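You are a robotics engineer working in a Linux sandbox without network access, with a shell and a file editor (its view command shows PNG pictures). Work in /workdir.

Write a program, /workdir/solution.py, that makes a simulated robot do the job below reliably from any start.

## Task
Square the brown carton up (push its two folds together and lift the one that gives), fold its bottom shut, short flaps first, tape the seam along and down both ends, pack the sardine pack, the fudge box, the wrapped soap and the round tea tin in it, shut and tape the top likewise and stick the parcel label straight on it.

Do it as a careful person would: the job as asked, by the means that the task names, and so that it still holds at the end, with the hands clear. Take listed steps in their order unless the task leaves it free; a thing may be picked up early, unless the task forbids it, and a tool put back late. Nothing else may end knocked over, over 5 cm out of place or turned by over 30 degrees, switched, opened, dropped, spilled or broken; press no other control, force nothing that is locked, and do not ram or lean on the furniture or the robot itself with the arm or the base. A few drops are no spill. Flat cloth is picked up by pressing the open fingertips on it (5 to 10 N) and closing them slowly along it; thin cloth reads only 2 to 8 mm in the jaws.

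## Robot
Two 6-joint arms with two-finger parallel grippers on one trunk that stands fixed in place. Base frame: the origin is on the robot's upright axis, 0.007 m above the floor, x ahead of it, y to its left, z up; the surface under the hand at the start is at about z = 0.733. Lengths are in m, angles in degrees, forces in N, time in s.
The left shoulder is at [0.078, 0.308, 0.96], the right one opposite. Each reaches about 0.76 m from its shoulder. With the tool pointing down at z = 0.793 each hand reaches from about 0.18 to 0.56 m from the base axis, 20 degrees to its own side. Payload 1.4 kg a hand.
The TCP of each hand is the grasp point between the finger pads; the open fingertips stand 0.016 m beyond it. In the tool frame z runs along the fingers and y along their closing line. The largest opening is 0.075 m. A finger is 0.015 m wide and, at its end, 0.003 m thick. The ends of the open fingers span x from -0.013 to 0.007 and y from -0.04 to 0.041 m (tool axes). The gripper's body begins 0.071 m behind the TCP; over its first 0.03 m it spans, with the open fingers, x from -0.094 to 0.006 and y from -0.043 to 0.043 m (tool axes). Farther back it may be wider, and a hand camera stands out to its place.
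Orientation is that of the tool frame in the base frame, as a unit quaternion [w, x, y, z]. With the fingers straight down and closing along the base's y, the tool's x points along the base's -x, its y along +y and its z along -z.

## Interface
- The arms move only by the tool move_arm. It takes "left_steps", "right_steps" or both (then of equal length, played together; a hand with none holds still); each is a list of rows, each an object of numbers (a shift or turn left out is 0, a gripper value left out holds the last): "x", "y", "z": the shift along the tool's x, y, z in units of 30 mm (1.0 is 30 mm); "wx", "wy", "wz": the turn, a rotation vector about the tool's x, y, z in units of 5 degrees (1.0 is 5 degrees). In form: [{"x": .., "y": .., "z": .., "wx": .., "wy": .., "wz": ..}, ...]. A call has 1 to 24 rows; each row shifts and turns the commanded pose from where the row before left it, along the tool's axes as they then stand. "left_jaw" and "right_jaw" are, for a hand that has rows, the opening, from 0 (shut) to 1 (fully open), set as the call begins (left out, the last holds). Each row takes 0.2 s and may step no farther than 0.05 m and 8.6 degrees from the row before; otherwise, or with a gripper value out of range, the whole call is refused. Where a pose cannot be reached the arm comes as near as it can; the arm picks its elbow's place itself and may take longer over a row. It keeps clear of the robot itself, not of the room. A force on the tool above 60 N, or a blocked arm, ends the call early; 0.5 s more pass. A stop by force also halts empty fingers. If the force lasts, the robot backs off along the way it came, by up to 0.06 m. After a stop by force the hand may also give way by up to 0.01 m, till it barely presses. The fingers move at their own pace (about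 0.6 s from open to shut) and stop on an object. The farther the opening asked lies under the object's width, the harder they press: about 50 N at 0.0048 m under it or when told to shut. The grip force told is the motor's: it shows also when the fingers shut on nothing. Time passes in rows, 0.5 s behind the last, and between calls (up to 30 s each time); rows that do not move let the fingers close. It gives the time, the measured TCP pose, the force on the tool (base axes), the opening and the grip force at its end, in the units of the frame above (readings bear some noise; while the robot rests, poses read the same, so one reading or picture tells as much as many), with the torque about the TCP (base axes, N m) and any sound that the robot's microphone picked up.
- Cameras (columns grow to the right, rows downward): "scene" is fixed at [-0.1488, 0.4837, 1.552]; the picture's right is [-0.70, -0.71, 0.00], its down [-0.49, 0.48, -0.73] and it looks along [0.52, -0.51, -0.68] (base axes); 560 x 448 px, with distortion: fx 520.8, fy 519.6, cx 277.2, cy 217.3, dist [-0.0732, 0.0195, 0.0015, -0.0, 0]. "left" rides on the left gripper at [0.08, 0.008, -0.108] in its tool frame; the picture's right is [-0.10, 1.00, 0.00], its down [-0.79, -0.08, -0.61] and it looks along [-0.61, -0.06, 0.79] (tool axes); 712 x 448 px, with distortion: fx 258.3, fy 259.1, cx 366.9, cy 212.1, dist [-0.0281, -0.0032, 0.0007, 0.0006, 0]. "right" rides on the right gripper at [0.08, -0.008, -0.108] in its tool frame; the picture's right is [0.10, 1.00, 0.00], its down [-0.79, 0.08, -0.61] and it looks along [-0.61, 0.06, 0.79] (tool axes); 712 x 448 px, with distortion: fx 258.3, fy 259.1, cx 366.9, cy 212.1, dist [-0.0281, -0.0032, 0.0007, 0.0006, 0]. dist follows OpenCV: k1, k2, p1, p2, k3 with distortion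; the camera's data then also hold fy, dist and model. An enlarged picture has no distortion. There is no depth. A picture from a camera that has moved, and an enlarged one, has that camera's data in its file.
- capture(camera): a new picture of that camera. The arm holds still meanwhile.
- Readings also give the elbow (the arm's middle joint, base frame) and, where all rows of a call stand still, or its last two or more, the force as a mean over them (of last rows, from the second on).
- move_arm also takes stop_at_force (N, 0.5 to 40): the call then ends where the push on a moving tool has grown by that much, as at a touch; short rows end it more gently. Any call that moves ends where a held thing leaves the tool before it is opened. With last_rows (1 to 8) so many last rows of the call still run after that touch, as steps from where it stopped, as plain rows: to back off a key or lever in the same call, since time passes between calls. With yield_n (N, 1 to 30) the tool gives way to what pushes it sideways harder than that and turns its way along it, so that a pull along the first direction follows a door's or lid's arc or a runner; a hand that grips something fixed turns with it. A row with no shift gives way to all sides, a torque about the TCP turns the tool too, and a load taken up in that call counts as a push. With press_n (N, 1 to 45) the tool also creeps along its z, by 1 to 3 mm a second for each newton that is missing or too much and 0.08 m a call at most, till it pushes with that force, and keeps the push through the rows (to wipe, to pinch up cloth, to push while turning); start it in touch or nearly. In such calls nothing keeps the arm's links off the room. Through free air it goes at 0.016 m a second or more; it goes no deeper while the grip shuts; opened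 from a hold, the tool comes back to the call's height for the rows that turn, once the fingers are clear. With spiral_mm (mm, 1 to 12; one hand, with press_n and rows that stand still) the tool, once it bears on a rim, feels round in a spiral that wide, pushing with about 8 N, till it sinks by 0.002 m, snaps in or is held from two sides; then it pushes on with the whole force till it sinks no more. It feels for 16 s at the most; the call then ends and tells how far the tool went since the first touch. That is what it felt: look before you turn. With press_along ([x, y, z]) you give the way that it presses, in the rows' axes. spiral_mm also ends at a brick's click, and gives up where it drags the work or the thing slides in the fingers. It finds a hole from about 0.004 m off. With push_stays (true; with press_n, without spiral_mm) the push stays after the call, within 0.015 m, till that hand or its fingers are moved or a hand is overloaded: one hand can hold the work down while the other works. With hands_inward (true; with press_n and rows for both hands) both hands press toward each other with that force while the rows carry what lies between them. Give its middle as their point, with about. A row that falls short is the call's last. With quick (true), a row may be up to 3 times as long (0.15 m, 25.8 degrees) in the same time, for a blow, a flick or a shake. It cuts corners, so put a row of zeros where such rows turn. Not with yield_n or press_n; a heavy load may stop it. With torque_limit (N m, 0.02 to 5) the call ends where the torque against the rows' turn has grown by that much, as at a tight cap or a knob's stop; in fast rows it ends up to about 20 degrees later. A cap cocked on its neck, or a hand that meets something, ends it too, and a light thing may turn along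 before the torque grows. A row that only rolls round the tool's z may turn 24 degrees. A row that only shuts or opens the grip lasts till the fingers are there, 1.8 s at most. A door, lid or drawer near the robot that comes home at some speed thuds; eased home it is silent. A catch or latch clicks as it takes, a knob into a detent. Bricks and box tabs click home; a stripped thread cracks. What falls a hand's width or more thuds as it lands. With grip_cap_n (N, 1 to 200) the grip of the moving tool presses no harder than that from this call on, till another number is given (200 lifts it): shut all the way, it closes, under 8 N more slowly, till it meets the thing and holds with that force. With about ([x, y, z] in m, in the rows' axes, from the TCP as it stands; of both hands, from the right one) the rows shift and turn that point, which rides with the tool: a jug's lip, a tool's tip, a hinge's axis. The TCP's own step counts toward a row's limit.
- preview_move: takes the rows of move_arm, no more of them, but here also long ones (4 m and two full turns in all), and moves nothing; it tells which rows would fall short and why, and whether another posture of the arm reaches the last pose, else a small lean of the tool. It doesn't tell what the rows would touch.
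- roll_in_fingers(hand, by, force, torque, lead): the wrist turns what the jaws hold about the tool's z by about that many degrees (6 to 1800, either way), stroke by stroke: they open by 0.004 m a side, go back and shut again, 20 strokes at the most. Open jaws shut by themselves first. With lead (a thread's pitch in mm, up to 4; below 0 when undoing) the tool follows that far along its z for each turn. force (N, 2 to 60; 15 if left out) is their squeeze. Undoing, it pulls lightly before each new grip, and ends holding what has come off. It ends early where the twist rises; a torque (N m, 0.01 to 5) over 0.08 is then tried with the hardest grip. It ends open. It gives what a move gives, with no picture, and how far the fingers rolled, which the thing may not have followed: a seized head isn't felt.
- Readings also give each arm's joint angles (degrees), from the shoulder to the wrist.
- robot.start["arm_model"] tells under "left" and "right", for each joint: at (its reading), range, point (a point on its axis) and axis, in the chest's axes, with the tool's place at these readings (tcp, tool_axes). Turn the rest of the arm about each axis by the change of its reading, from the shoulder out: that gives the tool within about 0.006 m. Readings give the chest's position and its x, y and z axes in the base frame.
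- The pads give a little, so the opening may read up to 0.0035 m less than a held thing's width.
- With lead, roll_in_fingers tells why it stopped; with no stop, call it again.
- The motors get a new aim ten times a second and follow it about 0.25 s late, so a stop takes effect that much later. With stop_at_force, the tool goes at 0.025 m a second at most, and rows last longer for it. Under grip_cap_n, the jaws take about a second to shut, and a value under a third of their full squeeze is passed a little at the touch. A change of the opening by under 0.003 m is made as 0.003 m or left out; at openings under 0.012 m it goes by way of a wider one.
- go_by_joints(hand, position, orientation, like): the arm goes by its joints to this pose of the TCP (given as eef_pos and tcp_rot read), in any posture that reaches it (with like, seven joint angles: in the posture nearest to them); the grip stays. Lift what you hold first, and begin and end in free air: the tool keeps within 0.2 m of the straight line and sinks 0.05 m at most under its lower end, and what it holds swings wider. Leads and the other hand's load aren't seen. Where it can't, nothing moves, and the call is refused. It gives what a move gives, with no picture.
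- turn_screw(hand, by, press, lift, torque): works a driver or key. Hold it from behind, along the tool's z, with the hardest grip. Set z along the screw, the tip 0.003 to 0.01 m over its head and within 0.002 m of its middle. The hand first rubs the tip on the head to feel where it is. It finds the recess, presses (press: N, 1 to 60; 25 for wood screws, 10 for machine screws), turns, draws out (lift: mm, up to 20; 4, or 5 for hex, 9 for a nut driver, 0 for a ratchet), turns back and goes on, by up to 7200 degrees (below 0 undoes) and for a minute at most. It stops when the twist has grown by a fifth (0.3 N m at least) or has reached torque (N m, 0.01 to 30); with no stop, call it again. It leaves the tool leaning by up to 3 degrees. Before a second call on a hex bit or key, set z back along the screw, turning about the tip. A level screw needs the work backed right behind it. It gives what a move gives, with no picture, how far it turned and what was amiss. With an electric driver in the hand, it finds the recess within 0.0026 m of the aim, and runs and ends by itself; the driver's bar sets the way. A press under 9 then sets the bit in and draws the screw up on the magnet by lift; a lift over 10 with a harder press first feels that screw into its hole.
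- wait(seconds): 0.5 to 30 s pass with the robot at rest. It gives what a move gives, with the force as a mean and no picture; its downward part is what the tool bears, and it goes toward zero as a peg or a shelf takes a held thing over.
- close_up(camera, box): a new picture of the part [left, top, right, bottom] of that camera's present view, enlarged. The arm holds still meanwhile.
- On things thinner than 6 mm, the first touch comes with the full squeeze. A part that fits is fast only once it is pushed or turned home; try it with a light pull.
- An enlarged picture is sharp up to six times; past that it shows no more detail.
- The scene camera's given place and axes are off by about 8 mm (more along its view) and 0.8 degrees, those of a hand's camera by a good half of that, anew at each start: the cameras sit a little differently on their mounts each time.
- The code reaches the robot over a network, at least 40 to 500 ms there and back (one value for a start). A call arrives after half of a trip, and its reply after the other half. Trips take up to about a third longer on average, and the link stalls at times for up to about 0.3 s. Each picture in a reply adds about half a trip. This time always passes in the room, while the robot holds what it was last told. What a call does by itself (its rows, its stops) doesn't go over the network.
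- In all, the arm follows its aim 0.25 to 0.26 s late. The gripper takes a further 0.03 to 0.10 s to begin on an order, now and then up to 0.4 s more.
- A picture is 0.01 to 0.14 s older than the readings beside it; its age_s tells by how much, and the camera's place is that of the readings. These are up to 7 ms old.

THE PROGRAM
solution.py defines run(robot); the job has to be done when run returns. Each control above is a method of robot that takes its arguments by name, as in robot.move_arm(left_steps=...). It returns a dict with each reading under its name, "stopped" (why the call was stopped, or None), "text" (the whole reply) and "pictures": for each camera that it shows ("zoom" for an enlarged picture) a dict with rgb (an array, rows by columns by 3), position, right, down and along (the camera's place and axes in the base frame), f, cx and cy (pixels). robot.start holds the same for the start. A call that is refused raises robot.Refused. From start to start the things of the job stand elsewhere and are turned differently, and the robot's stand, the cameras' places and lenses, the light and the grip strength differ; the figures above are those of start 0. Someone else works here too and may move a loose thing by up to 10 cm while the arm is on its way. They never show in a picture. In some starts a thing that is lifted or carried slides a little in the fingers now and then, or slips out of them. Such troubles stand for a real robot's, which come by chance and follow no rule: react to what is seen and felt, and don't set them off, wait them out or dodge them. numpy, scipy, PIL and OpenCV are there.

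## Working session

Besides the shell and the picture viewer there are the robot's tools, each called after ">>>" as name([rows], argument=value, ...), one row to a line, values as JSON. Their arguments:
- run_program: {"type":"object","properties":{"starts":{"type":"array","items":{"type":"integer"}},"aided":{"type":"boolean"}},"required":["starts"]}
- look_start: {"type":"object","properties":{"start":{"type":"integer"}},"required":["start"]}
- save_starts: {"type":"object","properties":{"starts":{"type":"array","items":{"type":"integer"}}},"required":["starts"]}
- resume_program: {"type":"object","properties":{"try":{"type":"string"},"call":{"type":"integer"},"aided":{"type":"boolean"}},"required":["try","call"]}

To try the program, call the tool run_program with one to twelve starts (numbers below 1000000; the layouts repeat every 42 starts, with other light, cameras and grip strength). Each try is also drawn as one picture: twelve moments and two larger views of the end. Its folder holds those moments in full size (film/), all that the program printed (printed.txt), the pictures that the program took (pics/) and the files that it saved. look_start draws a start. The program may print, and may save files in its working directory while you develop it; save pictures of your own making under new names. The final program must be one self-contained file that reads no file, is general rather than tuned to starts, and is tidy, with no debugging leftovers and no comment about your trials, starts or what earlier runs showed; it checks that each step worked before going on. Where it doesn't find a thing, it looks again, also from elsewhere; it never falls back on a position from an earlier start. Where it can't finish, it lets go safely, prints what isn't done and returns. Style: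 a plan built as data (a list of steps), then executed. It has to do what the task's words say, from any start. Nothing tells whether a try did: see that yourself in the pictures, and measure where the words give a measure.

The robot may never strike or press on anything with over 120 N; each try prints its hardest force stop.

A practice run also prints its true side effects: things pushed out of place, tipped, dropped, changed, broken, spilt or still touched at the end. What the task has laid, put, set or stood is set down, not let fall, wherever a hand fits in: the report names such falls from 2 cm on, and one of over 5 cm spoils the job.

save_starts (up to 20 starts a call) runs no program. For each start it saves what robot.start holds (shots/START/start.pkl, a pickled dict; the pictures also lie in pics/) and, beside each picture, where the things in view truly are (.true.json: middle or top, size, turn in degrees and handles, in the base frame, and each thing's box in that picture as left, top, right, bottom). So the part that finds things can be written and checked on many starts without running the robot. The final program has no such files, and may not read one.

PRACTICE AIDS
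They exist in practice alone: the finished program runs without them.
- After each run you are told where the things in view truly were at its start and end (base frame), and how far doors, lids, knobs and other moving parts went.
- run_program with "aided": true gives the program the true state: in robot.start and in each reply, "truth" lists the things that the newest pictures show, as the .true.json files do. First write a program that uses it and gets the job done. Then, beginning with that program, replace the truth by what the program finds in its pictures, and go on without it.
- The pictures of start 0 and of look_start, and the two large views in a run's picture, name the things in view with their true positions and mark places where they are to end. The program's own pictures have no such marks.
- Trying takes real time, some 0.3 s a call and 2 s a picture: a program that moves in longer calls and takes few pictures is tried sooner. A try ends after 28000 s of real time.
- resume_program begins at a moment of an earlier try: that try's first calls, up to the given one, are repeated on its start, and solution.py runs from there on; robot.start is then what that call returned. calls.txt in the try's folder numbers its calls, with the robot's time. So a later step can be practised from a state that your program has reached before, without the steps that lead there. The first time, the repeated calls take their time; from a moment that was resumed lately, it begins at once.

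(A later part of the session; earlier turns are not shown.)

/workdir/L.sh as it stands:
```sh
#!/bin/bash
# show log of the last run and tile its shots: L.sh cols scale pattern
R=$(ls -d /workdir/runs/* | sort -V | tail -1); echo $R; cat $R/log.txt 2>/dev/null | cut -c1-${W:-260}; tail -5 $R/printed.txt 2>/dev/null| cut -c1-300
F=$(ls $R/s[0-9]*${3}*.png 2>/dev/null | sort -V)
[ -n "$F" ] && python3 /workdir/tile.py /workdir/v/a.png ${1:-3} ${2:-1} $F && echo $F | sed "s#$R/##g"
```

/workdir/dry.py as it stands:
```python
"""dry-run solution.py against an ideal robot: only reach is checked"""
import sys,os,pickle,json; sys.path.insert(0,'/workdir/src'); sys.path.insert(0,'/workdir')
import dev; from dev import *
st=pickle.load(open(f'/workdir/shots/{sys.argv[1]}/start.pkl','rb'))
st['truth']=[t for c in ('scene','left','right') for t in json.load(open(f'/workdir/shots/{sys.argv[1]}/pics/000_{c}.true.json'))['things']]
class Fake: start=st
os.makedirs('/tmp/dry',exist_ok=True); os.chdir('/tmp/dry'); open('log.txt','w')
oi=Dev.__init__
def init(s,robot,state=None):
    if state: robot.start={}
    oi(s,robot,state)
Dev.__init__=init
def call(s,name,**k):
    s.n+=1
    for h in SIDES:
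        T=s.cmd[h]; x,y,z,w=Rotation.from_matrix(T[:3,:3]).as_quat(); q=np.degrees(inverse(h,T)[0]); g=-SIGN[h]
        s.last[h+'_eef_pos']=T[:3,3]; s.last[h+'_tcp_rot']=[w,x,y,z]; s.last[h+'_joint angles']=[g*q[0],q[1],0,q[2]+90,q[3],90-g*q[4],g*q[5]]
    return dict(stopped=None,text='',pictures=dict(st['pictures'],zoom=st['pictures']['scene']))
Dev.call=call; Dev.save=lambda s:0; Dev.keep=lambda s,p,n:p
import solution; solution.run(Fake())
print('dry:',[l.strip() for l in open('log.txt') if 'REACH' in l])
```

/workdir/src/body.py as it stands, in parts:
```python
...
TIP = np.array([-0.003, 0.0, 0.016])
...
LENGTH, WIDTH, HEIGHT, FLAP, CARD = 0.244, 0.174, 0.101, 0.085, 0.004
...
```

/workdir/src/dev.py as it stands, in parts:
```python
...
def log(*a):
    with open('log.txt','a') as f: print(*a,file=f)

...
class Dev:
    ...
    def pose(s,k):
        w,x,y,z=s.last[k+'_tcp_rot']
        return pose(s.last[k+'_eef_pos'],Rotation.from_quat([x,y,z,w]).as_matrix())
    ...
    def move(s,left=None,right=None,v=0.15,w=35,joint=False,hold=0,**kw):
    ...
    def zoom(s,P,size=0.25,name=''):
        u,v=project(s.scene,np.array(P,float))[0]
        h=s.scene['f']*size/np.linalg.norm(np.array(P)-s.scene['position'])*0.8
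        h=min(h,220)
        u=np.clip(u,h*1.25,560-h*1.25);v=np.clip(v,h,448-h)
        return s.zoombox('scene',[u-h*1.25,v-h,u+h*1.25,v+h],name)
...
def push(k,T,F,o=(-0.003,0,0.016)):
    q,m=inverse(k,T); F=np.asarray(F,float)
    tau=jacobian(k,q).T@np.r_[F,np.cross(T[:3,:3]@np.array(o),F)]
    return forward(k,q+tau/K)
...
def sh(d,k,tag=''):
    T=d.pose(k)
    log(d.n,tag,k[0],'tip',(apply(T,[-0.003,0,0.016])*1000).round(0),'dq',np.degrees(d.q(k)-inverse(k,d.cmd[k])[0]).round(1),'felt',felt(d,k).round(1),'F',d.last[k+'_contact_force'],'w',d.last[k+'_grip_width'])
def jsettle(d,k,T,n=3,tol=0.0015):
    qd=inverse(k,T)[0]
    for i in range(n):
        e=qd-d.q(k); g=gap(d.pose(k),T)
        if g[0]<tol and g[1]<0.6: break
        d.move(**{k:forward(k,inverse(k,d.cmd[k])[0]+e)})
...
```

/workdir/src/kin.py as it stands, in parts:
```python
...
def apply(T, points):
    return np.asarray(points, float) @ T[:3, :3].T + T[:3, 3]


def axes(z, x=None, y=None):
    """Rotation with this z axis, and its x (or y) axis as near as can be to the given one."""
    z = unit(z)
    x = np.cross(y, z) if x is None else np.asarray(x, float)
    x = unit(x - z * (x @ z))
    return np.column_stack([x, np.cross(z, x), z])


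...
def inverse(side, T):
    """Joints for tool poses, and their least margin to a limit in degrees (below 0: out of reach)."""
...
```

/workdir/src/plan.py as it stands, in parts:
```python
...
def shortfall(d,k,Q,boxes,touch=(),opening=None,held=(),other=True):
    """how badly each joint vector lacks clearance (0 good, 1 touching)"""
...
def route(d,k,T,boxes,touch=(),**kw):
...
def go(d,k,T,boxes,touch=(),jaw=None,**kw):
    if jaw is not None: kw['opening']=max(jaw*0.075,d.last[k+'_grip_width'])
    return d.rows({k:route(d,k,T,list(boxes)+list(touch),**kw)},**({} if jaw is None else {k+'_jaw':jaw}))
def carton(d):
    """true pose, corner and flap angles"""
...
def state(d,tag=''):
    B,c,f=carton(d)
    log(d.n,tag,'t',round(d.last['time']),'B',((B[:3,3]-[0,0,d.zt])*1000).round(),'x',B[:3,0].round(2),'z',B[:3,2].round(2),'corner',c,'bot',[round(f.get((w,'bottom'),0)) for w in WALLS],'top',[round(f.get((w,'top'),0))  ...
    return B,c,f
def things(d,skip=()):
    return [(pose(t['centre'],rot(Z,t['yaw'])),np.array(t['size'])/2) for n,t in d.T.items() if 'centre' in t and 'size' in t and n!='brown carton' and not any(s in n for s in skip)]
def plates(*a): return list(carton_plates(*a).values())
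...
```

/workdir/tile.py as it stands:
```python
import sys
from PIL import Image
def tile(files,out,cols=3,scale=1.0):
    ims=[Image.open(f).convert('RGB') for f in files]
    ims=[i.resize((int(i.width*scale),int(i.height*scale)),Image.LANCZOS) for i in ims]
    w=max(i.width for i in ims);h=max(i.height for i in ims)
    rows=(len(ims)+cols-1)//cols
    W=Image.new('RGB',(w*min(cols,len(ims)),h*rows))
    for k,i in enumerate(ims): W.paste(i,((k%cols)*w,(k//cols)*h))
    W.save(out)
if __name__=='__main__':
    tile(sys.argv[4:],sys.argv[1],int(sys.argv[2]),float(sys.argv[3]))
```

```bash
cd /workdir && cat >> src/plan.py <<'E'
def rigid(d,k,Bs,G,boxes,touch,prefer=0,near=0.02,quiet=False,**kw):
    """best of the grips G (object frame) for object poses Bs"""
    q,m=inverse(k,np.array(Bs)[:,None]@G); mm=m.min(0)
    cost=prefer+np.maximum(0,1-mm/20)**2*2+10*(mm<2)+near*((q[0]-d.q(k))**2).sum(-1)
    ix=np.argsort(cost)[:min(400,max(5,(mm>0).sum()))]
    bad=np.array([shortfall(d,k,q[i,ix],boxes,touch[i],**kw) for i in range(len(Bs))])
    c=cost[ix]+3*bad.max(0)**2; j=np.argmin(c); i=ix[j]
    if not quiet: log('   rigid',k,'m',m[:,i].round(),'bad',bad[:,j].round(1),'q',np.degrees(q[0,i]).round(),np.degrees(q[-1,i]).round(),'p',apply(G[i],TIP).round(3),'z',G[i][:3,2].round(2),'y',G[i][:3,1].round(2))
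    return (G[i],c[j],mm[i]) if quiet else G[i]
def wall_grips(k,ats=((0,0,0),)):
    m=SIGN[k]*X; inc=np.r_[np.arange(-55,56,5)]
    R=(axes(-m,y=Y)@rot(Z,np.arange(0,360,10)))[:,None]@rot(Y,inc); R=R.reshape(-1,3,3)
    return np.concatenate([pose(m*(LENGTH/2+0.002)+np.array(a)-R@TIP,R) for a in ats])
E
cat > /tmp/t.py <<'E'
import sys,pickle; sys.path.insert(0,'/workdir/src')
from plan import *
import plan; plan.log=print
class D(Dev):
    def __init__(s,f): s.__dict__.update(pickle.load(open('/workdir/runs/'+f,'rb')))
d=D('024_start9/st39.pkl'); d.zt=zt=.74
B,c,f=carton(d); W=things(d)+[(pose([0.74,-0.1,0.87]),(0.097,0.21,0.13))]
for x in (.32,.36,.40,.44,.48):
  for y in (-.2,-.1,0):
    R0=axes(X,Y); Bs=[pose([x,y,zt+.089],R0)]+[pose([x,y,zt+h],rot(Y,a)@R0) for a,h in ((0,.11),(20,.145),(45,.175),(70,.175),(90,.155),(90,.135))]
    print(x,y,[np.round(rigid(d,k,Bs,wall_grips(k,[(0,0,0),(0,.025,0)]),[],[plates(b) for b in Bs],quiet=True,near=0,opening=.06,other=False)[1:],1) for k in SIDES])
Bs=[B]+[pose([.42,-.09,zt+h],rot(B[:3,0],a)@B[:3,:3]) for a,h in ((0,.11),(20,.145),(45,.175),(70,.175),(90,.155),(90,.135))]
for k in SIDES: rigid(d,k,Bs,wall_grips(k,[(0,.02,0)]),W,[plates(b) for b in Bs],opening=.06,other=False)
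E
python3 /tmp/t.py
```

```text
0.32 -0.2 [array([ 0., 18.]), array([3.7, 3.2])]
0.32 -0.1 [array([ 0.4, 11. ]), array([ 0.7, 11.1])]
0.32 0 [array([ 0. , 16.9]), array([ 0. , 16.9])]
0.36 -0.2 [array([ 0. , 17.2]), array([1.2, 5.2])]
0.36 -0.1 [array([ 0.3, 15.5]), array([ 0.4, 10.7])]
0.36 0 [array([ 0. , 19.4]), array([ 0. , 19.4])]
0.4 -0.2 [array([ 0. , 18.4]), array([2. , 3.6])]
0.4 -0.1 [array([ 0.2, 13.4]), array([0.6, 9. ])]
0.4 0 [array([ 0. , 18.7]), array([ 0. , 18.7])]
0.44 -0.2 [array([ 0. , 18.2]), array([13. , -4.1])]
0.44 -0.1 [array([ 0.2, 13.8]), array([0.7, 8.4])]
0.44 0 [array([ 0. , 18.7]), array([ 0. , 18.7])]
0.48 -0.2 [array([ 0. , 20.5]), array([12.8, -3.6])]
0.48 -0.1 [array([ 0.1, 15.6]), array([1.1, 5.5])]
0.48 0 [array([ 0.1, 16.7]), array([ 0.1, 16.7])]
   rigid left m [19. 20. 22. 19. 18. 18. 19.] bad [0. 0. 0. 0. 0. 0. 0.] q [-14.  48.  39. -69. -49. -93.] [-13.  56. -20.  67. -56. -99.] p [0.124 0.02  0.   ] z [-0.82 -0.2   0.54] y [ 0.   -0.94 -0.34]
   rigid right m [17. 19. 22. 25. 29. 16. 19.] bad [0. 0. 0. 0. 0. 0. 0.] q [-16.  43.  54. -71.  67.  83.] [-15.  46.   6.  69.  57.  78.] p [-0.124  0.02   0.   ] z [ 0.87 -0.17  0.47] y [0.   0.94 0.34]
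```

```bash
cd /workdir && cat > solution.py <<'E'
import sys; sys.path.insert(0,'/workdir/src')
from plan import *
def run(robot):
    d=Dev(robot,'024_start9/st39.pkl'); d.zt=zt=0.74
    B,c,f=state(d); d.W=W=things(d)+[(pose([0.74,-0.1,0.87]),(0.097,0.21,0.13))]
    ax=B[:3,0]; p1=np.array([.42,-.09,zt+.13])
    Bs=[B]+[pose([.42,-.09,zt+h],rot(ax,a)@B[:3,:3]) for a,h in ((0,.12),(20,.155),(45,.18),(70,.18),(90,.16),(90,.133))]
    G={k:rigid(d,k,Bs,wall_grips(k,[(0,.02,0)]),W,[plates(b) for b in Bs],opening=.06,other=False) for k in SIDES}
    d.G=G; d.Bs=Bs
    for k in SIDES:
        go(d,k,pose(SIGN[k]*0.07*ax+0.03*Z)@B@G[k],W,plates(B,c,f),jaw=0.8); state(d)
        d.move(**{k:pose(SIGN[k]*0.025*ax)@B@G[k]})
        jsettle(d,k,pose(SIGN[k]*0.02*ax)@B@G[k]); state(d)
    def hold(i,F): return {k:push(k,Bs[i]@G[k],-SIGN[k]*F*Bs[i][:3,0]+0.7*Z) for k in SIDES}
    d.move(**hold(0,9),v=0.05); state(d); sh(d,'left'); sh(d,'right'); d.zoom(p1,0.3)
    for i in range(1,len(Bs)):
        d.move(**hold(i,9),v=0.08,w=25); state(d,i)
        if i in (1,3,5,6): sh(d,'left'); sh(d,'right'); d.zoom(p1,0.3)
    d.move(**hold(-1,0),v=0.05); state(d)
    d.move(**{k:pose(SIGN[k]*0.04*Bs[-1][:3,0])@Bs[-1]@G[k] for k in SIDES},v=0.05); state(d);  d.zoom(p1,0.3)
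E
python3 dry.py 9; grep -E "rigid|route" /tmp/dry/log.txt
```

```text
dry: []
   rigid left m [19. 22. 22. 19. 18. 17. 19.] bad [0. 0. 0. 0. 0. 0. 0.] q [-14.  48.  39. -69. -49. -93.] [-13.  56. -20.  67. -56. -99.] p [0.124 0.02  0.   ] z [-0.82 -0.2   0.54] y [ 0.   -0.94 -0.34]
   rigid right m [17. 19. 22. 25. 29. 15. 19.] bad [0. 0. 0. 0. 0. 0. 0.] q [-16.  43.  54. -71.  67.  83.] [-15.  46.   6.  69.  57.  78.] p [-0.124  0.02   0.   ] z [ 0.87 -0.17  0.47] y [0.   0.94 0.34]
```

>>> resume_program(try="024_start9", call=39, aided=true)

```text
start 9: the program ran to its end; ended at 111 s after 25 calls; force stops 0; side effects: gift carton back top is still touched; picture: runs/026_start9/film.png
truly, at the start (base frame, m): brown carton middle [0.442, -0.023, 0.742], turned -98.0 degrees; sardine pack middle [0.343, 0.222, 0.754], turned -174.0 degrees; brown carton inside top [0.398, -0.016, 0.829], turned -98.0 degrees; fudge box middle [0.32, 0.341, 0.76], turned 26.0 degrees; wrapped soap middle [0.438, 0.256, 0.755], turned -89.0 degrees; round tea tin middle [0.519, 0.308, 0.76], turned -158.0 degrees; parcel label middle [0.58, 0.167, 0.815], turned -56.0 degrees; brown carton front bottom flap middle [0.349, -0.01, 0.742], turned to 0.0 degrees (shut 90.0, open 0.0); brown carton left bottom flap middle [0.358, 0.025, 0.749], turned to 0.0 degrees (shut 90.0, open 0.0); brown carton back bottom flap middle [0.325, -0.178, 0.752], turned to 0.0 degrees (shut 90.0, open 0.0); brown carton right bottom flap middle [0.324, -0.213, 0.745], turned to -0.0 degrees (shut 90.0, open 0.0); brown carton left wall middle [0.447, 0.012, 0.749], turned to 2.0 degrees (shut 90.0, open 0.0); brown carton back wall middle [0.418, -0.191, 0.752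], turned to 178.0 degrees (shut 90.0, open 0.0); brown carton right wall middle [0.413, -0.226, 0.745], turned to 2.0 degrees (shut 90.0, open 0.0); label feeder middle [0.601, 0.181, 0.778], turned -56.0 degrees; brown carton front top flap middle [0.535, -0.036, 0.742], turned to 0.0 degrees (shut 90.0, open 0.0)
truly, at the end (base frame, m): sardine pack middle [0.343, 0.222, 0.754], turned -174.0 degrees; fudge box middle [0.32, 0.341, 0.76], turned 26.0 degrees; wrapped soap middle [0.438, 0.256, 0.755], turned -89.0 degrees; round tea tin middle [0.519, 0.308, 0.76], turned -158.0 degrees; parcel label middle [0.58, 0.167, 0.815], turned -56.0 degrees; brown carton left wall middle [0.419, 0.004, 0.823], turned to 62.7 degrees (shut 90.0, open 0.0); brown carton left top flap middle [0.509, -0.007, 0.818], turned to 0.9 degrees (shut 90.0, open 0.0); brown carton back wall middle [0.406, -0.156, 0.899], turned to 117.3 degrees (shut 90.0, open 0.0); brown carton right wall middle [0.393, -0.238, 0.821], turned to 62.7 degrees (shut 90.0, open 0.0); brown carton right top flap middle [0.482, -0.249, 0.816], turned to -1.3 degrees (shut 90.0, open 0.0); brown carton back top flap middle [0.498, -0.166, 0.889], turned to 7.5 degrees (shut 90.0, open 0.0); brown carton left bottom flap middle [0.33, 0.013, 0.827], turned to 0.0 degrees (shut 90.0, open 0.0); brown carton right bottom flap middle [0.304, -0.228, 0.825], turned to -0.0 degrees (shut 90.0, open 0.0); brown carton back bottom flap middle [0.313, -0.146, 0.903], turned to 0.2 degrees (shut 90.0, open 0.0); label feeder middle [0.601, 0.182, 0.778], turned -56.0 degrees; brown carton front bottom flap middle [0.314, -0.068, 0.749], turned to 0.8 degrees (shut 90.0, open 0.0)
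truly, parts that move: brown carton front bottom flap turns from 90 (shut) to 0 (open) degrees: 0 at the start, 0 to 0.8 on the way, 0.8 at the end; brown carton left bottom flap turns from 90 (shut) to 0 (open) degrees: 0 at the start, 0 to 0 on the way, 0 at the end; brown carton back bottom flap turns from 90 (shut) to 0 (open) degrees: 0 at the start, 0 to 0.2 on the way, 0.2 at the end; brown carton right bottom flap turns from 90 (shut) to 0 (open) degrees: -0 at the start, -0 to -0 on the way, -0 at the end; brown carton left wall turns from 90 (shut) to 0 (open) degrees: 2 at the start, 2 to 135 on the way, 62.7 at the end; brown carton back wall turns from 90 (shut) to 0 (open) degrees: 178 at the start, 45 to 178 on the way, 117.3 at the end; brown carton right wall turns from 90 (shut) to 0 (open) degrees: 2 at the start, 2 to 135 on the way, 62.7 at the end; brown carton front top flap turns from 90 (shut) to 0 (open) degrees: 0 at the start, 0 to 4.3 on the way, 2.7 at the end
```

```bash
cd /workdir && ./L.sh 3 0.8
```

```text
/workdir/runs/026_start9
39  t 80 B [438. -88.  89.] x [0.13 0.99 0.  ] z [ 0.99 -0.13 -0.  ] corner 92.9 bot [0, 0, 0, 1] top [1, 0, 0, 0]
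   rigid left m [19. 21. 22. 19. 18. 17. 19.] bad [0. 0. 0. 0. 0. 0. 0.] q [-14.  48.  39. -69. -49. -93.] [-13.  56. -20.  67. -56. -99.] p [0.124 0.02  0.   ] z [-0.82 -0.2   0.54] y [ 0.   -0.94 -0.34]
   rigid right m [17. 19. 22. 25. 29. 15. 19.] bad [0. 0. 0. 0. 0. 0. 0.] q [-16.  44.  54. -71.  67.  83.] [-15.  46.   6.  69.  57.  78.] p [-0.124  0.02   0.   ] z [ 0.87 -0.17  0.47] y [0.   0.94 0.34]
40  t 85 B [437. -88.  89.] x [0.13 0.99 0.  ] z [ 0.99 -0.13 -0.  ] corner 92.9 bot [0, 0, 0, 1] top [1, 0, 0, 0]
44  t 89 B [437. -88.  89.] x [0.13 0.99 0.  ] z [ 0.99 -0.13 -0.  ] corner 92.9 bot [0, 0, 0, 1] top [1, 0, 0, 0]
45  t 91 B [437. -88.  89.] x [0.13 0.99 0.  ] z [ 0.99 -0.13 -0.  ] corner 92.9 bot [0, 0, 0, 1] top [1, 0, 0, 0]
49  t 95 B [437. -88.  89.] x [0.13 0.99 0.  ] z [ 0.99 -0.13 -0.  ] corner 92.9 bot [0, 0, 0, 1] top [1, 0, 0, 0]
50  t 97 B [445. -85.  94.] x [ 0.11  0.99 -0.03] z [ 0.99 -0.11  0.02] corner 87.0 bot [0, 0, 0, 1] top [1, 0, 0, 0]
50  l tip [451.  35. 853.] dq [ 2.9 -0.1  0.4  0.5  2.3  0.6] felt [-0.2 10.6  0.2] F [-0.8, 13.6, 4.1] w 0.0602
50  r tip [ 424. -212.  859.] dq [-2.2  0.1 -0.4 -4.4 -2.4  2.8] felt [ 0.6 -8.4  5.2] F [-0.8, -14.1, 4.6] w 0.0598
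52 1 t 98 B [433. -85. 114.] x [ 0.11  0.99 -0.08] z [ 0.99 -0.11  0.03] corner 84.4 bot [0, 0, 0, 1] top [1, 0, 0, 0]
52  l tip [440.  35. 868.] dq [ 3.1  3.3 -0.8 -1.   3.5  0.8] felt [ 1.4 10.4  0.4] F [5.3, 12.9, -7.5] w 0.0602
52  r tip [ 412. -211.  885.] dq [-1.4  2.4 -1.  -8.2 -3.8  4.2] felt [ 5.3 -4.1  7.8] F [1.5, -10.6, -4.1] w 0.0598
54 2 t 101 B [422. -86. 126.] x [ 0.03  0.95 -0.32] z [ 1.   -0.04  0.  ] corner 64.7 bot [0, 0, 0, 1] top [1, 0, 0, 1]
55 3 t 102 B [415. -74. 133.] x [ 0.08  0.93 -0.37] z [ 1.   -0.09  0.  ] corner 64.0 bot [0, 0, 0, 1] top [1, 0, 0, 1]
55  l tip [436.   7. 942.] dq [-0.3  0.5  1.3 -4.2  1.  -0.3] felt [ 2.9 -3.3 -0.4] F [-2.9, 1.6, -1.5] w 0.0602
55  r tip [ 412. -198.  949.] dq [-0.1 -0.7  1.2 -3.7  1.5  1.8] felt [3.5 0.7 1.4] F [-5.2, 1.3, 0.1] w 0.0598
57 4 t 105 B [409. -88.  88.] x [0.13 0.99 0.  ] z [ 0.99 -0.13  0.  ] corner 82.8 bot [0, 0, 0, 1] top [1, 0, 0, 1]
58 5 t 106 B [411. -89.  89.] x [0.14 0.99 0.  ] z [ 0.99 -0.14 -0.02] corner 82.1 bot [0, 0, 0, 1] top [1, 4, 0, 2]
58  l tip [449.  -3. 932.] dq [-0.7 -2.1  0.9 -3.5 -1.6 -0.6] felt [ 2.5 -4.5  0.2] F [-10.0, 0.4, 3.2] w 0.0602
58  r tip [ 431. -197.  932.] dq [ 0.  -1.9 -0.2  0.1  3.9 -1.7] felt [0.8 0.2 3.8] F [-6.8, 2.5, 5.9] w 0.0595
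60 6 t 108 B [413. -89.  91.] x [0.13 0.99 0.  ] z [ 0.99 -0.13 -0.06] corner 82.5 bot [0, 0, 0, 1] top [1, 7, 0, 3]
60  l tip [454.  -3. 930.] dq [-0.3 -3.2 -0.8 -1.  -4.6 -0.2] felt [ 1.  -1.8  4.5] F [-0.9, 1.6, 7.9] w 0.0602
60  r tip [ 437. -197.  931.] dq [-0.2 -3.3 -1.3  4.   7.8 -1.9] felt [-1.8 -1.2 10.3] F [-5.0, -0.9, 11.6] w 0.0595
62  t 109 B [415. -89.  92.] x [ 0.13  0.99 -0.  ] z [ 0.99 -0.13 -0.07] corner 82.4 bot [0, 0, 0, 1] top [1, 7, 0, 4]
63  t 111 B [ 406. -117.   82.] x [0.11 0.99 0.  ] z [ 0.99 -0.11 -0.05] corner 62.900000000000006 bot [0, 0, 0, 1] top [1, 8, -1, 3]
s051_zscene.png s053_zscene.png s056_zscene.png s059_zscene.png s061_zscene.png s064_zscene.png
```

View /workdir/v/a.png

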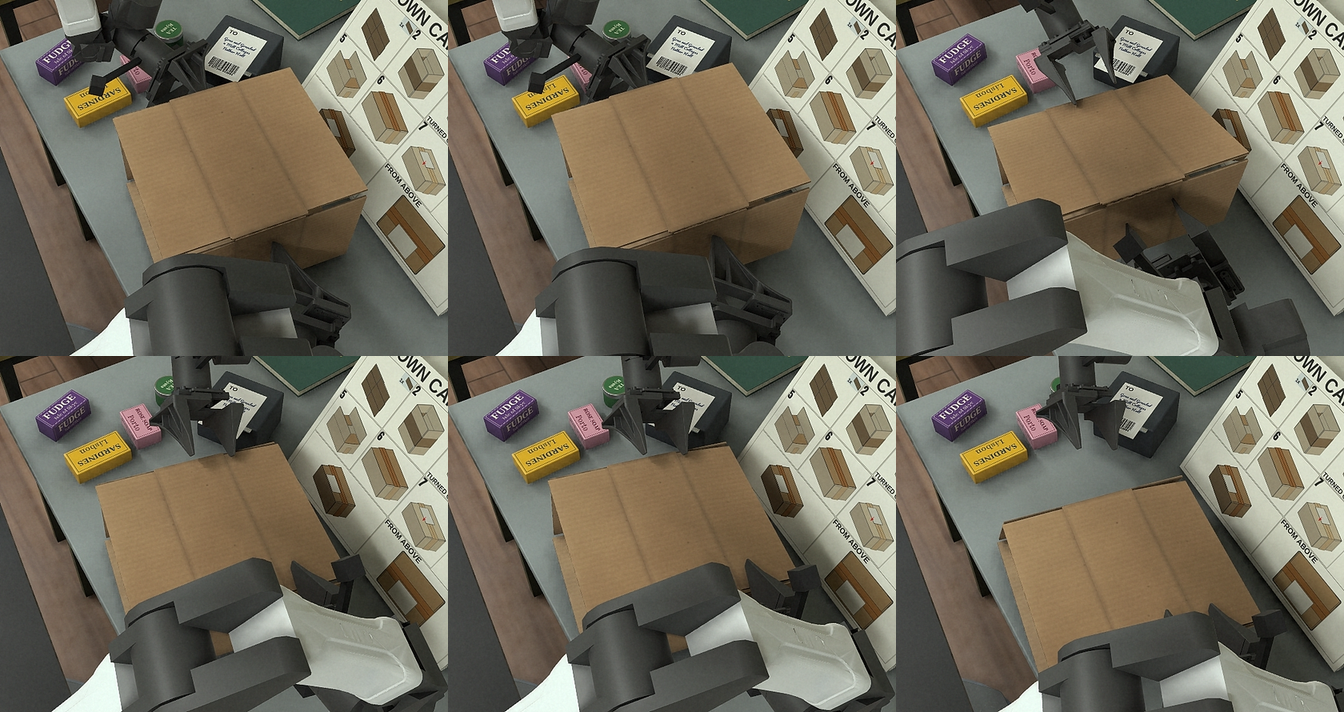

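```bash
cd /workdir
cat runs/016_*/solution.py; ls runs; python3 - <<'E'
import pickle
T=pickle.load(open('/workdir/runs/026_start9/st63.pkl','rb'))['T']
for k,t in T.items(): print(k,{a:b for a,b in t.items() if a not in('name','box','n')}) if 'flap' not in k and 'wall' not in k else 0
print(T['left bottom flap'])
E
```

```text
import sys; sys.path.insert(0,'/workdir/src')
from dev import *
def run(robot):
    d=Dev(robot,'014_start4/st13.pkl'); zt=d.zt; GT=d.GT
    RO=inv(GT)[:3,3]; COM=apply(inv(GT),[-0.115,0.045,0])
    def gun(tag=''):
        G=d.pose('right')@inv(GT)
        log(d.n,tag,'roller',(apply(inv(A),G[:3,3])*1000).round(),'dq',np.degrees(d.q('right')-inverse('right',d.cmd['right'])[0]).round(1),d.last['right_contact_force'],d.T['brown carton']['centre'],d.T['back top flap']['now'])
    C=pose([0.37,-0.16,zt+0.012],rot(Z,-5)); A=C@pose([0.15,-0.20,0])
    def at(y,z,beta,F=(0,0,0)): return loads('right',A@pose([0,y,z+0.013],axes(-X,-Z)@rot(Z,-beta))@GT,[((0,0,4.0),COM),(A[:3,:3]@np.array(F),RO)])
    def go(y,z,b,F=(0,0,0),v=0.08): d.move(right=at(y,z,b,F),v=v); gun((y,z,b,F))
    def look(n=''): d.zoom(apply(A,[0,0.03,0.02]),0.2)
    go(0,0.02,-30); go(0,0,-30); go(0,0,-30,(0,0,-8)); go(0.04,0,-30,(0,2,-8)); go(0.04,0.02,-30); look()
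    go(0.04,0.06,-30)
    A=C@pose([0.035,0.045,0],rot(Z,84))
    go(0,0.06,-30); go(0,0.0,-30); go(0,0,-30,(0,0,-8));look(); go(0.04,0,-30,(0,2,-8)); go(0.04,0.02,-30); look()
    go(0,0.02,36); go(0,0,36); go(0,0,36,(0,0,-8)); look(); go(0.04,0,36,(0,2,-8)); go(0.04,0.02,36); look()
    go(0.04,0.02,-30); look()
002_start4
003_start4
004_start4
005_start9
006_start9
007_start9
008_start9
009_start9
010_start9
011_start4
012_start4
013_start4
014_start4
015_start4
016_start4
017_start4
018_start9
019_start9
020_start9
021_start9
022_start0
022_start1
022_start10
022_start11
022_start16
022_start18
022_start2
022_start3
022_start5
022_start6
022_start7
022_start8
023_start9
024_start9
025_start9
026_start9
brown carton {'centre': [0.41, -0.077, 0.743], 'size': [0.24, 0.101, 0.004], 'yaw': -98.0, 'tilt': 1, 'foot_top_z': [0.74, 0.746]}
sardine pack {'centre': [0.343, 0.222, 0.754], 'size': [0.104, 0.056, 0.028], 'yaw': -174.0, 'tilt': 0, 'foot_top_z': [0.74, 0.768]}
inside {'top': [0.373, -0.032, 0.867], 'size': [0.228, 0.158], 'yaw': -96.0}
fudge box {'centre': [0.32, 0.341, 0.76], 'size': [0.093, 0.045, 0.039], 'yaw': 26.0, 'tilt': 0, 'foot_top_z': [0.74, 0.779]}
wrapped soap {'centre': [0.438, 0.256, 0.755], 'size': [0.078, 0.049, 0.03], 'yaw': -89.0, 'tilt': 0, 'foot_top_z': [0.74, 0.77]}
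round tea tin {'centre': [0.519, 0.308, 0.76], 'size': [0.054, 0.054, 0.04], 'yaw': -158.0, 'tilt': 0, 'foot_top_z': [0.74, 0.78]}
parcel label {'centre': [0.58, 0.167, 0.815], 'size': [0.076, 0.114, 0.0], 'yaw': -56.0, 'tilt': 0, 'foot_top_z': [0.815, 0.816]}
label feeder {'centre': [0.601, 0.182, 0.778], 'size': [0.12, 0.118, 0.075], 'yaw': -56.0, 'tilt': 0, 'foot_top_z': [0.74, 0.815]}
{'name': 'brown carton left bottom flap', 'centre': [0.33, 0.014, 0.827], 'handles': [[0.296, 0.005, 0.853]], 'moves': 'turns', 'axis': [-0.01, -0.46, 0.89], 'pivot': [0.373, 0.009, 0.825], 'now': 0.0, 'shut_open': [90.0, 0.0], 'n': 63}
```

```bash
cd /workdir && ls v pics | head -60; ls runs/003*/ runs/002*/ | head -60
```

```text
pics:

v:
a.png
b.png
scenes_a.png
scenes_b.png
runs/002_start4/:
calls.txt
film
film.png
pics
printed.txt
solution.py

runs/003_start4/:
calls.txt
film
film.png
pics
printed.txt
solution.py
```

```bash
cd /workdir && ls runs/003_start4/pics runs/002_start4/pics runs/004_start4 | grep png | tr '\n' ' '; cat runs/011_start4/solution.py runs/012_start4/solution.py runs/013_start4/solution.py runs/014_start4/solution.py
```

```text
000_left.png 000_right.png 000_scene.png 001_zoom.png 002_zoom.png 003_zoom.png 004_zoom.png 005_zoom.png 006_zoom.png 007_zoom.png 000_left.png 000_right.png 000_scene.png 029_right.png film.png s004_right.png s006_right.png s008_right.png s010_right.png s012_right.png s014_right.png s016_right.png s018_zscene.png s020_zscene.png s023_zscene.png s025_zscene.png import sys; sys.path.insert(0,'/workdir/src')
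from dev import *
CAM=pose([0.08,-0.008,-0.108],axes([-0.61,0.06,0.79],[0.1,1,0]))
def run(robot):
    d=Dev(robot)
    P=np.array([0.487,-0.625,0.78])
    for off in ([0,0,0.23],[0.02,-0.14,0.19],[0.0,0.15,0.18],[0.1,-0.05,0.21],[-0.14,0,0.31]):
        c=P+off; best=None
        tgt=P if off[2]<0.3 else np.array([c[0],c[1],0.78])
        for yaw in range(-180,180,10):
          for up in (0,10,20,28):
            Rc=axes(tgt-c,y=[math.cos(math.radians(yaw)),math.sin(math.radians(yaw)),0])@rot(X,-up)
            T=pose(c,Rc)@inv(CAM); m=min(inverse('right',T)[1],20)+up*0.3
            if T[2,3]>0.85 and (best is None or m>best[0]): best=(m,T,up)
        log(best[0],best[2]); 
        if best[0]<5: continue
        d.move(right=best[1],joint=True,v=0.2)
        p=d.cap('right'); u,v=project(p,tgt)[0]; h=45 if off[2]<0.3 else 100
        v=max(v,h)
        d.zoombox('right',[u-h*1.59,v-h,u+h*1.59,v+h])
    d.move(right=pose([0.3,-0.25,0.95],axes(-Z,-X)),joint=True)
    d.zoom(P,0.05); d.zoom([0.3,-0.62,0.78],0.12)
import sys; sys.path.insert(0,'/workdir/src')
from dev import *
def run(robot):
    d=Dev(robot); zt=d.zt=0.749
    G=pose([0.348,-0.614,zt+0.029],rot(Z,5))@pose([0.1405,-0.0495,0])
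    GT=d.GT=pose([-0.218,0.032,-0.006],axes(-Z,-X))
    T=G@GT
    def gun(tag=''):
        g=d.T['blue tape gun']; log(d.n,tag,g['n']==d.n,g['centre'],g['yaw'],g['tilt'],g['handles'],g['foot_top_z'],'pred',apply(d.pose('right')@inv(GT),[[-0.1405,0.0495,0],[-0.234,0.0326,0]]).round(3).tolist())
    d.move(right=pose([0,0,0.06])@T,joint=True,right_jaw=0.7); jsettle(d,'right',pose([0,0,0.06])@T); d.show('right')
    d.move(right=d.by('right',[0,0,-0.055]),v=0.06); jsettle(d,'right',T); log(gap(d.pose('right'),T)); gun()
    d.cap('right')
    d.jaw('right',0,4); d.show('right'); gun()
    d.move(right=pose([0,0,0.12])@T,v=0.1); sh(d,'right'); gun()
    d.cap('right')
    # gun upright above the flat carton, moving toward the robot
    def at(p,beta): return pose(p,axes(-Y,-Z)@rot(Z,-beta))@GT
    for b in (-60,-30,0): log(b,inverse('right',at([0.50,-0.33,zt+0.06],b)))
    d.move(right=at([0.50,-0.33,zt+0.12],-30),joint=True); sh(d,'right'); gun(); d.zoom([0.45,-0.33,0.9],0.25); d.cap('right')
    for z in (0.06,0.04,0.02,0.0):
        d.move(right=at([0.48,-0.33,zt+z],-30),v=0.06); sh(d,'right',z); gun()
    d.zoom([0.45,-0.33,0.8],0.12)
    for x in (0.45,0.42,0.39):
        d.move(right=at([x,-0.33,zt],-30),v=0.06); sh(d,'right',x); gun(); d.angles()
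    d.zoom([0.45,-0.33,0.8],0.12)
import sys; sys.path.insert(0,'/workdir/src')
from dev import *
def run(robot):
    d=Dev(robot); zt=d.zt=0.749
    G=pose([0.348,-0.614,zt+0.029],rot(Z,3))@pose([0.1405,-0.0495,0])
    GT=d.GT=pose([-0.190,0.030,-0.008],axes(-Z,X))
    T=G@GT
    def gun(tag=''):
        g=d.T.get('blue tape gun')
        if g is None: return
        G=d.pose('right')@inv(GT); P=apply(G,[[-0.1405,0.0495,0],[-0.234,0.0326,0]])
        log(d.n,tag,'roller',(G[:3,3]*1000).round(),'cmd',((d.cmd['right']@inv(GT))[:3,3]*1000).round(),'felt',felt(d,'right',inv(GT)[:3,3]).round(1),'true-pred',((np.array([g['centre'],g['handles'][0]])-P)*1000).round().astype(int).tolist(),g['foot_top_z'][0],g['n']==d.n,d.last['right_grip_width'])
    d.move(right=pose([0,0,0.07])@T,joint=True,right_jaw=0.7); jsettle(d,'right',pose([0,0,0.07])@T)
    d.move(right=d.by('right',[0,0,-0.065]),v=0.06); jsettle(d,'right',T); gun()
    d.jaw('right',0,4); gun()
    d.move(right=pose([0,0,0.12])@T,v=0.1); gun()
    d.cap('right')
    A=pose([0.54,-0.52,zt],rot(Z,-5))
    def at(y,z,beta): return A@pose([0,y,z],axes(-X,-Z)@rot(Z,-beta))@GT
    def go(y,z,b,v=0.06): d.move(right=at(y,z,b),v=v); gun((y,z,b))
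    d.move(right=at(0,0.14,-30),left=pose([0.42,-0.1,1.0],axes([0.5,-1,-0.9],-Z)),joint=True); gun(); 
    P=[0.52,-0.48,0.8]
    def look():
        p=d.cap('left'); u,v=project(p,P)[0]; h=50
        d.zoombox('left',[u-h*1.59,v-h,u+h*1.59,v+h])
    for z in (0.06,0.03,0.01): go(0,z,-30)
    look()
    for y in (0.02,0.04,0.06): go(y,0.01,-30)
    look()
    for z in (0.03,0.06,0.08): go(0.06,z,-30)
    look()
    for y in (0.08,0.10,0.12): go(y,0.08,-30)
    look()
    for b in (0,30,50,70): 
        go(0.12,0.08,b)
        if b>0: look()
    go(0.16,0.08,70); look()
import sys; sys.path.insert(0,'/workdir/src')
from dev import *
def run(robot):
    d=Dev(robot,'013_start4/st12.pkl'); zt=d.zt; GT=d.GT
    RO=inv(GT)[:3,3]; COM=apply(inv(GT),[-0.115,0.045,0])
    def gun(tag=''):
        G=d.pose('right')@inv(GT)
        log(d.n,tag,'roller',(apply(inv(A),G[:3,3])*1000).round(),'dq',np.degrees(d.q('right')-inverse('right',d.cmd['right'])[0]).round(1),d.last['right_contact_force'],d.T['brown carton']['centre'],d.T['back top flap']['now'])
    C=pose([0.37,-0.16,zt+0.014],rot(Z,-5)); A=C@pose([0.095,-0.26,0])
    def at(y,z,beta,F=(0,0,0)): return loads('right',A@pose([0,y,z+0.013],axes(-X,-Z)@rot(Z,-beta))@GT,[((0,0,3.7),COM),(A[:3,:3]@np.array(F),RO)])
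    def go(y,z,b,F=(0,0,0),v=0.06): d.move(right=at(y,z,b,F),v=v); gun((y,z,b,F))
    d.move(right=at(0,0.08,-30),left=pose([0.30,0.0,0.95],axes([0.7,-1,-0.8],Z*-1)),joint=True); gun(); 
    P=apply(A,[0,0.05,0.02])
    def look(n=''):
        T=d.pose('left'); 
        p=dict(position=apply(T,[0.08,0.008,-0.108]),right=T[:3,:3]@[-0.1,1,0],down=T[:3,:3]@[-.79,-.08,-.61],along=T[:3,:3]@[-.61,-.06,.79],f=258,cx=367,cy=212)
        d.zoom(P,0.2)
    go(0,0.02,-30); go(0,0,-30); go(0,0,-30,(0,0,-4)); look()
    go(0,0.03,-30); look()
    go(0,0,-30,(0,0,-8)); look()
    for y in (0.02,0.04,0.06): go(y,0,-30,(0,2,-8))
    look()
    go(0.06,0.03,-30); look()
```

```bash
cd /workdir && python3 tile.py v/a.png 3 1 runs/003_start4/pics/00[1-7]_zoom.png runs/011_start4/s*zscene*.png && python3 tile.py v/b.png 2 1 $(ls runs/011_start4/s*zright*.png | head -4) $(ls runs/016_start4/s*.png | sed -n '2p;4p')
```

```text
Traceback (most recent call last):
  File "/workdir/tile.py", line 12, in <module>
    tile(sys.argv[4:],sys.argv[1],int(sys.argv[2]),float(sys.argv[3]))
    ~~~~^^^^^^^^^^^^^^^^^^^^^^^^^^^^^^^^^^^^^^^^^^^^^^^^^^^^^^^^^^^^^^
  File "/workdir/tile.py", line 4, in tile
    ims=[Image.open(f).convert('RGB') for f in files]
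         ~~~~~~~~~~^^^
FileNotFoundError: [Errno 2] No such file or directory: 'runs/003_start4/pics/00[1-7]_zoom.png'
```

View /workdir/v/a.png

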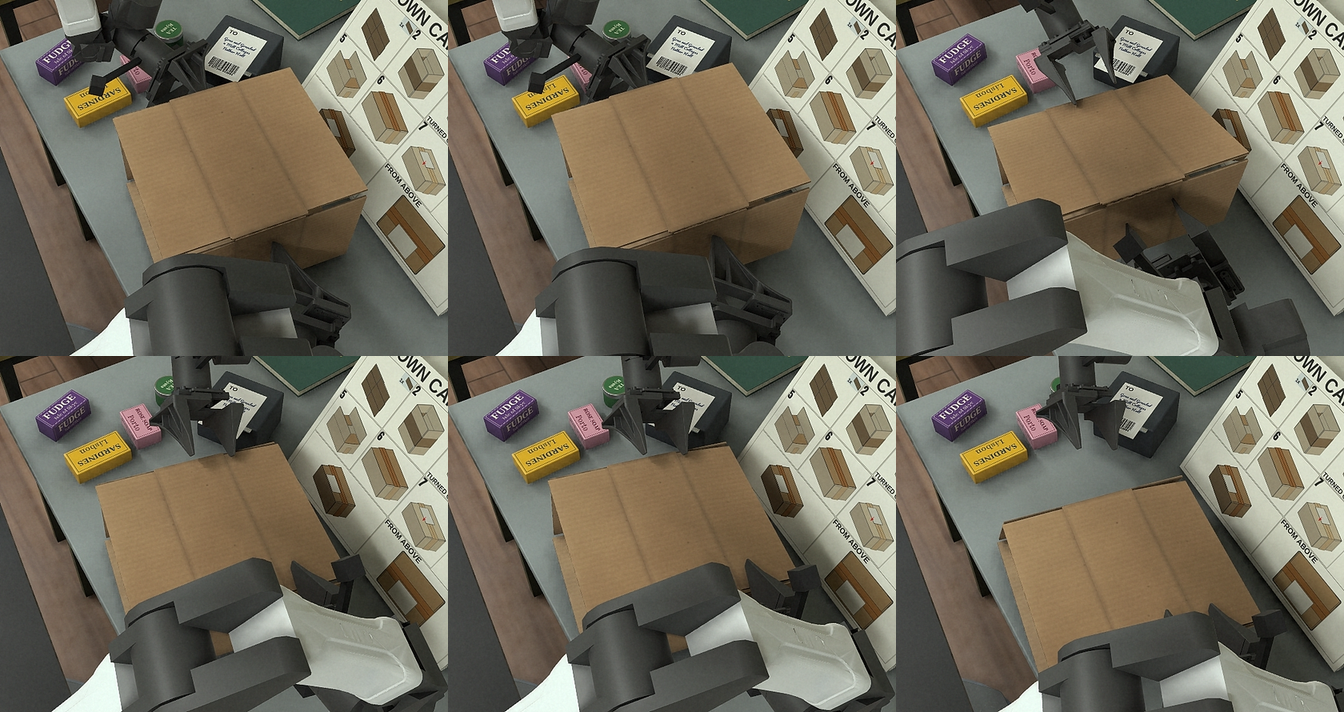

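View /workdir/v/b.png

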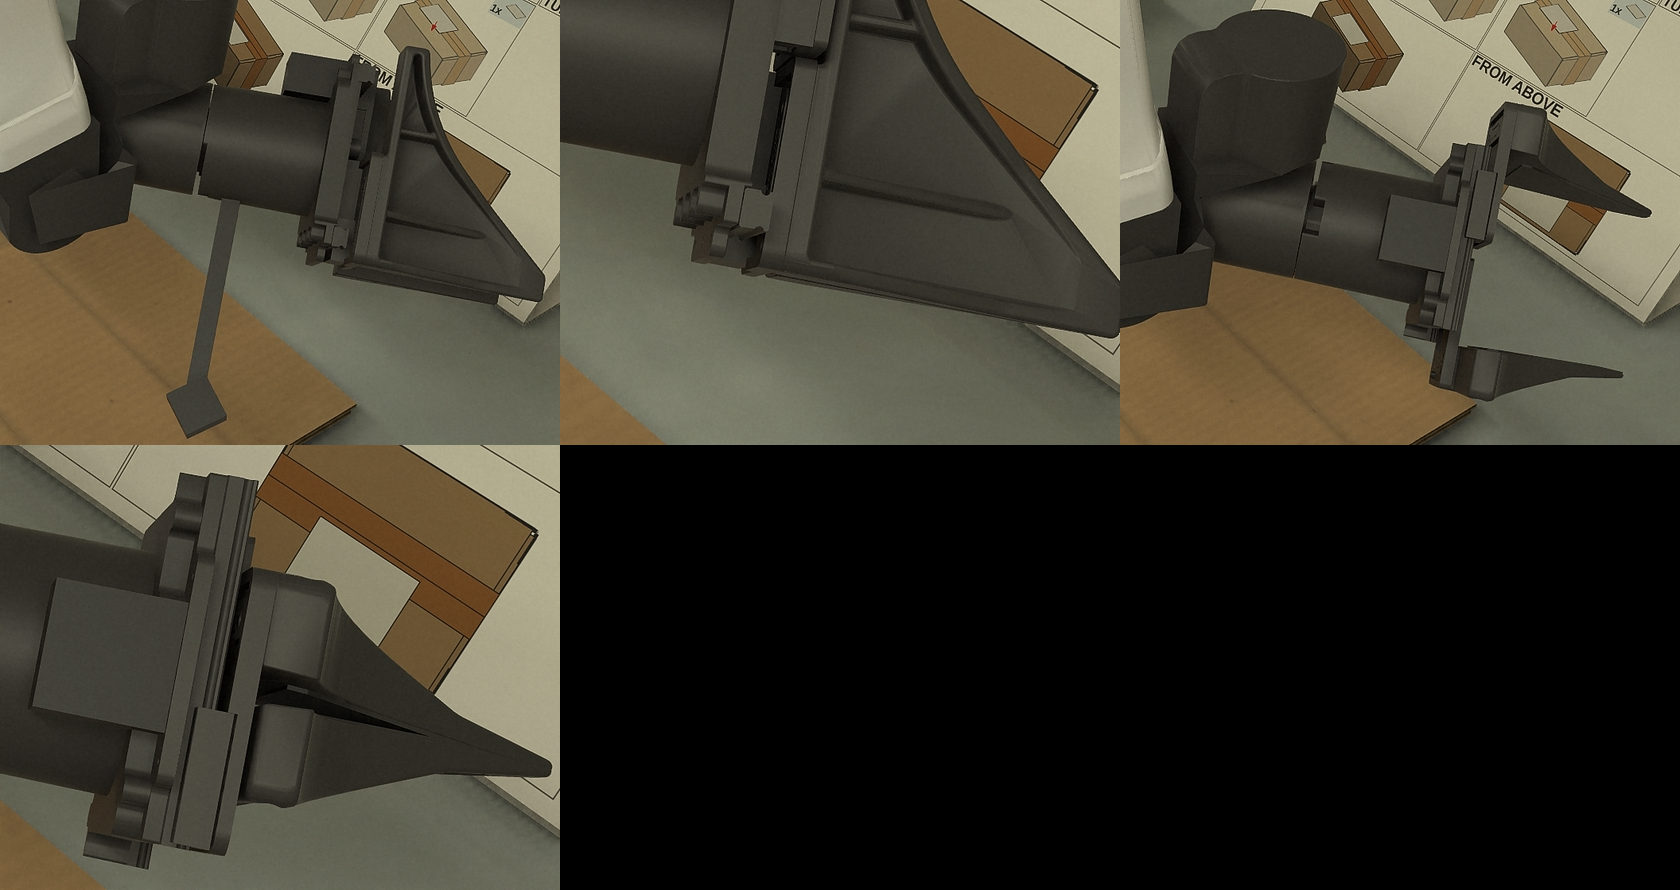

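```bash
cd /workdir && rm -f v/a.png v/b.png; sed -i 's#^F=\$(ls#rm -f /workdir/v/a.png; F=$(ls#' L.sh; python3 tile.py v/a.png 3 0.9 runs/002_start4/pics/00[1-2]_zoom.png $(ls runs/011_start4/s*zright*.png | head -4)
```

```text
(no output)
```

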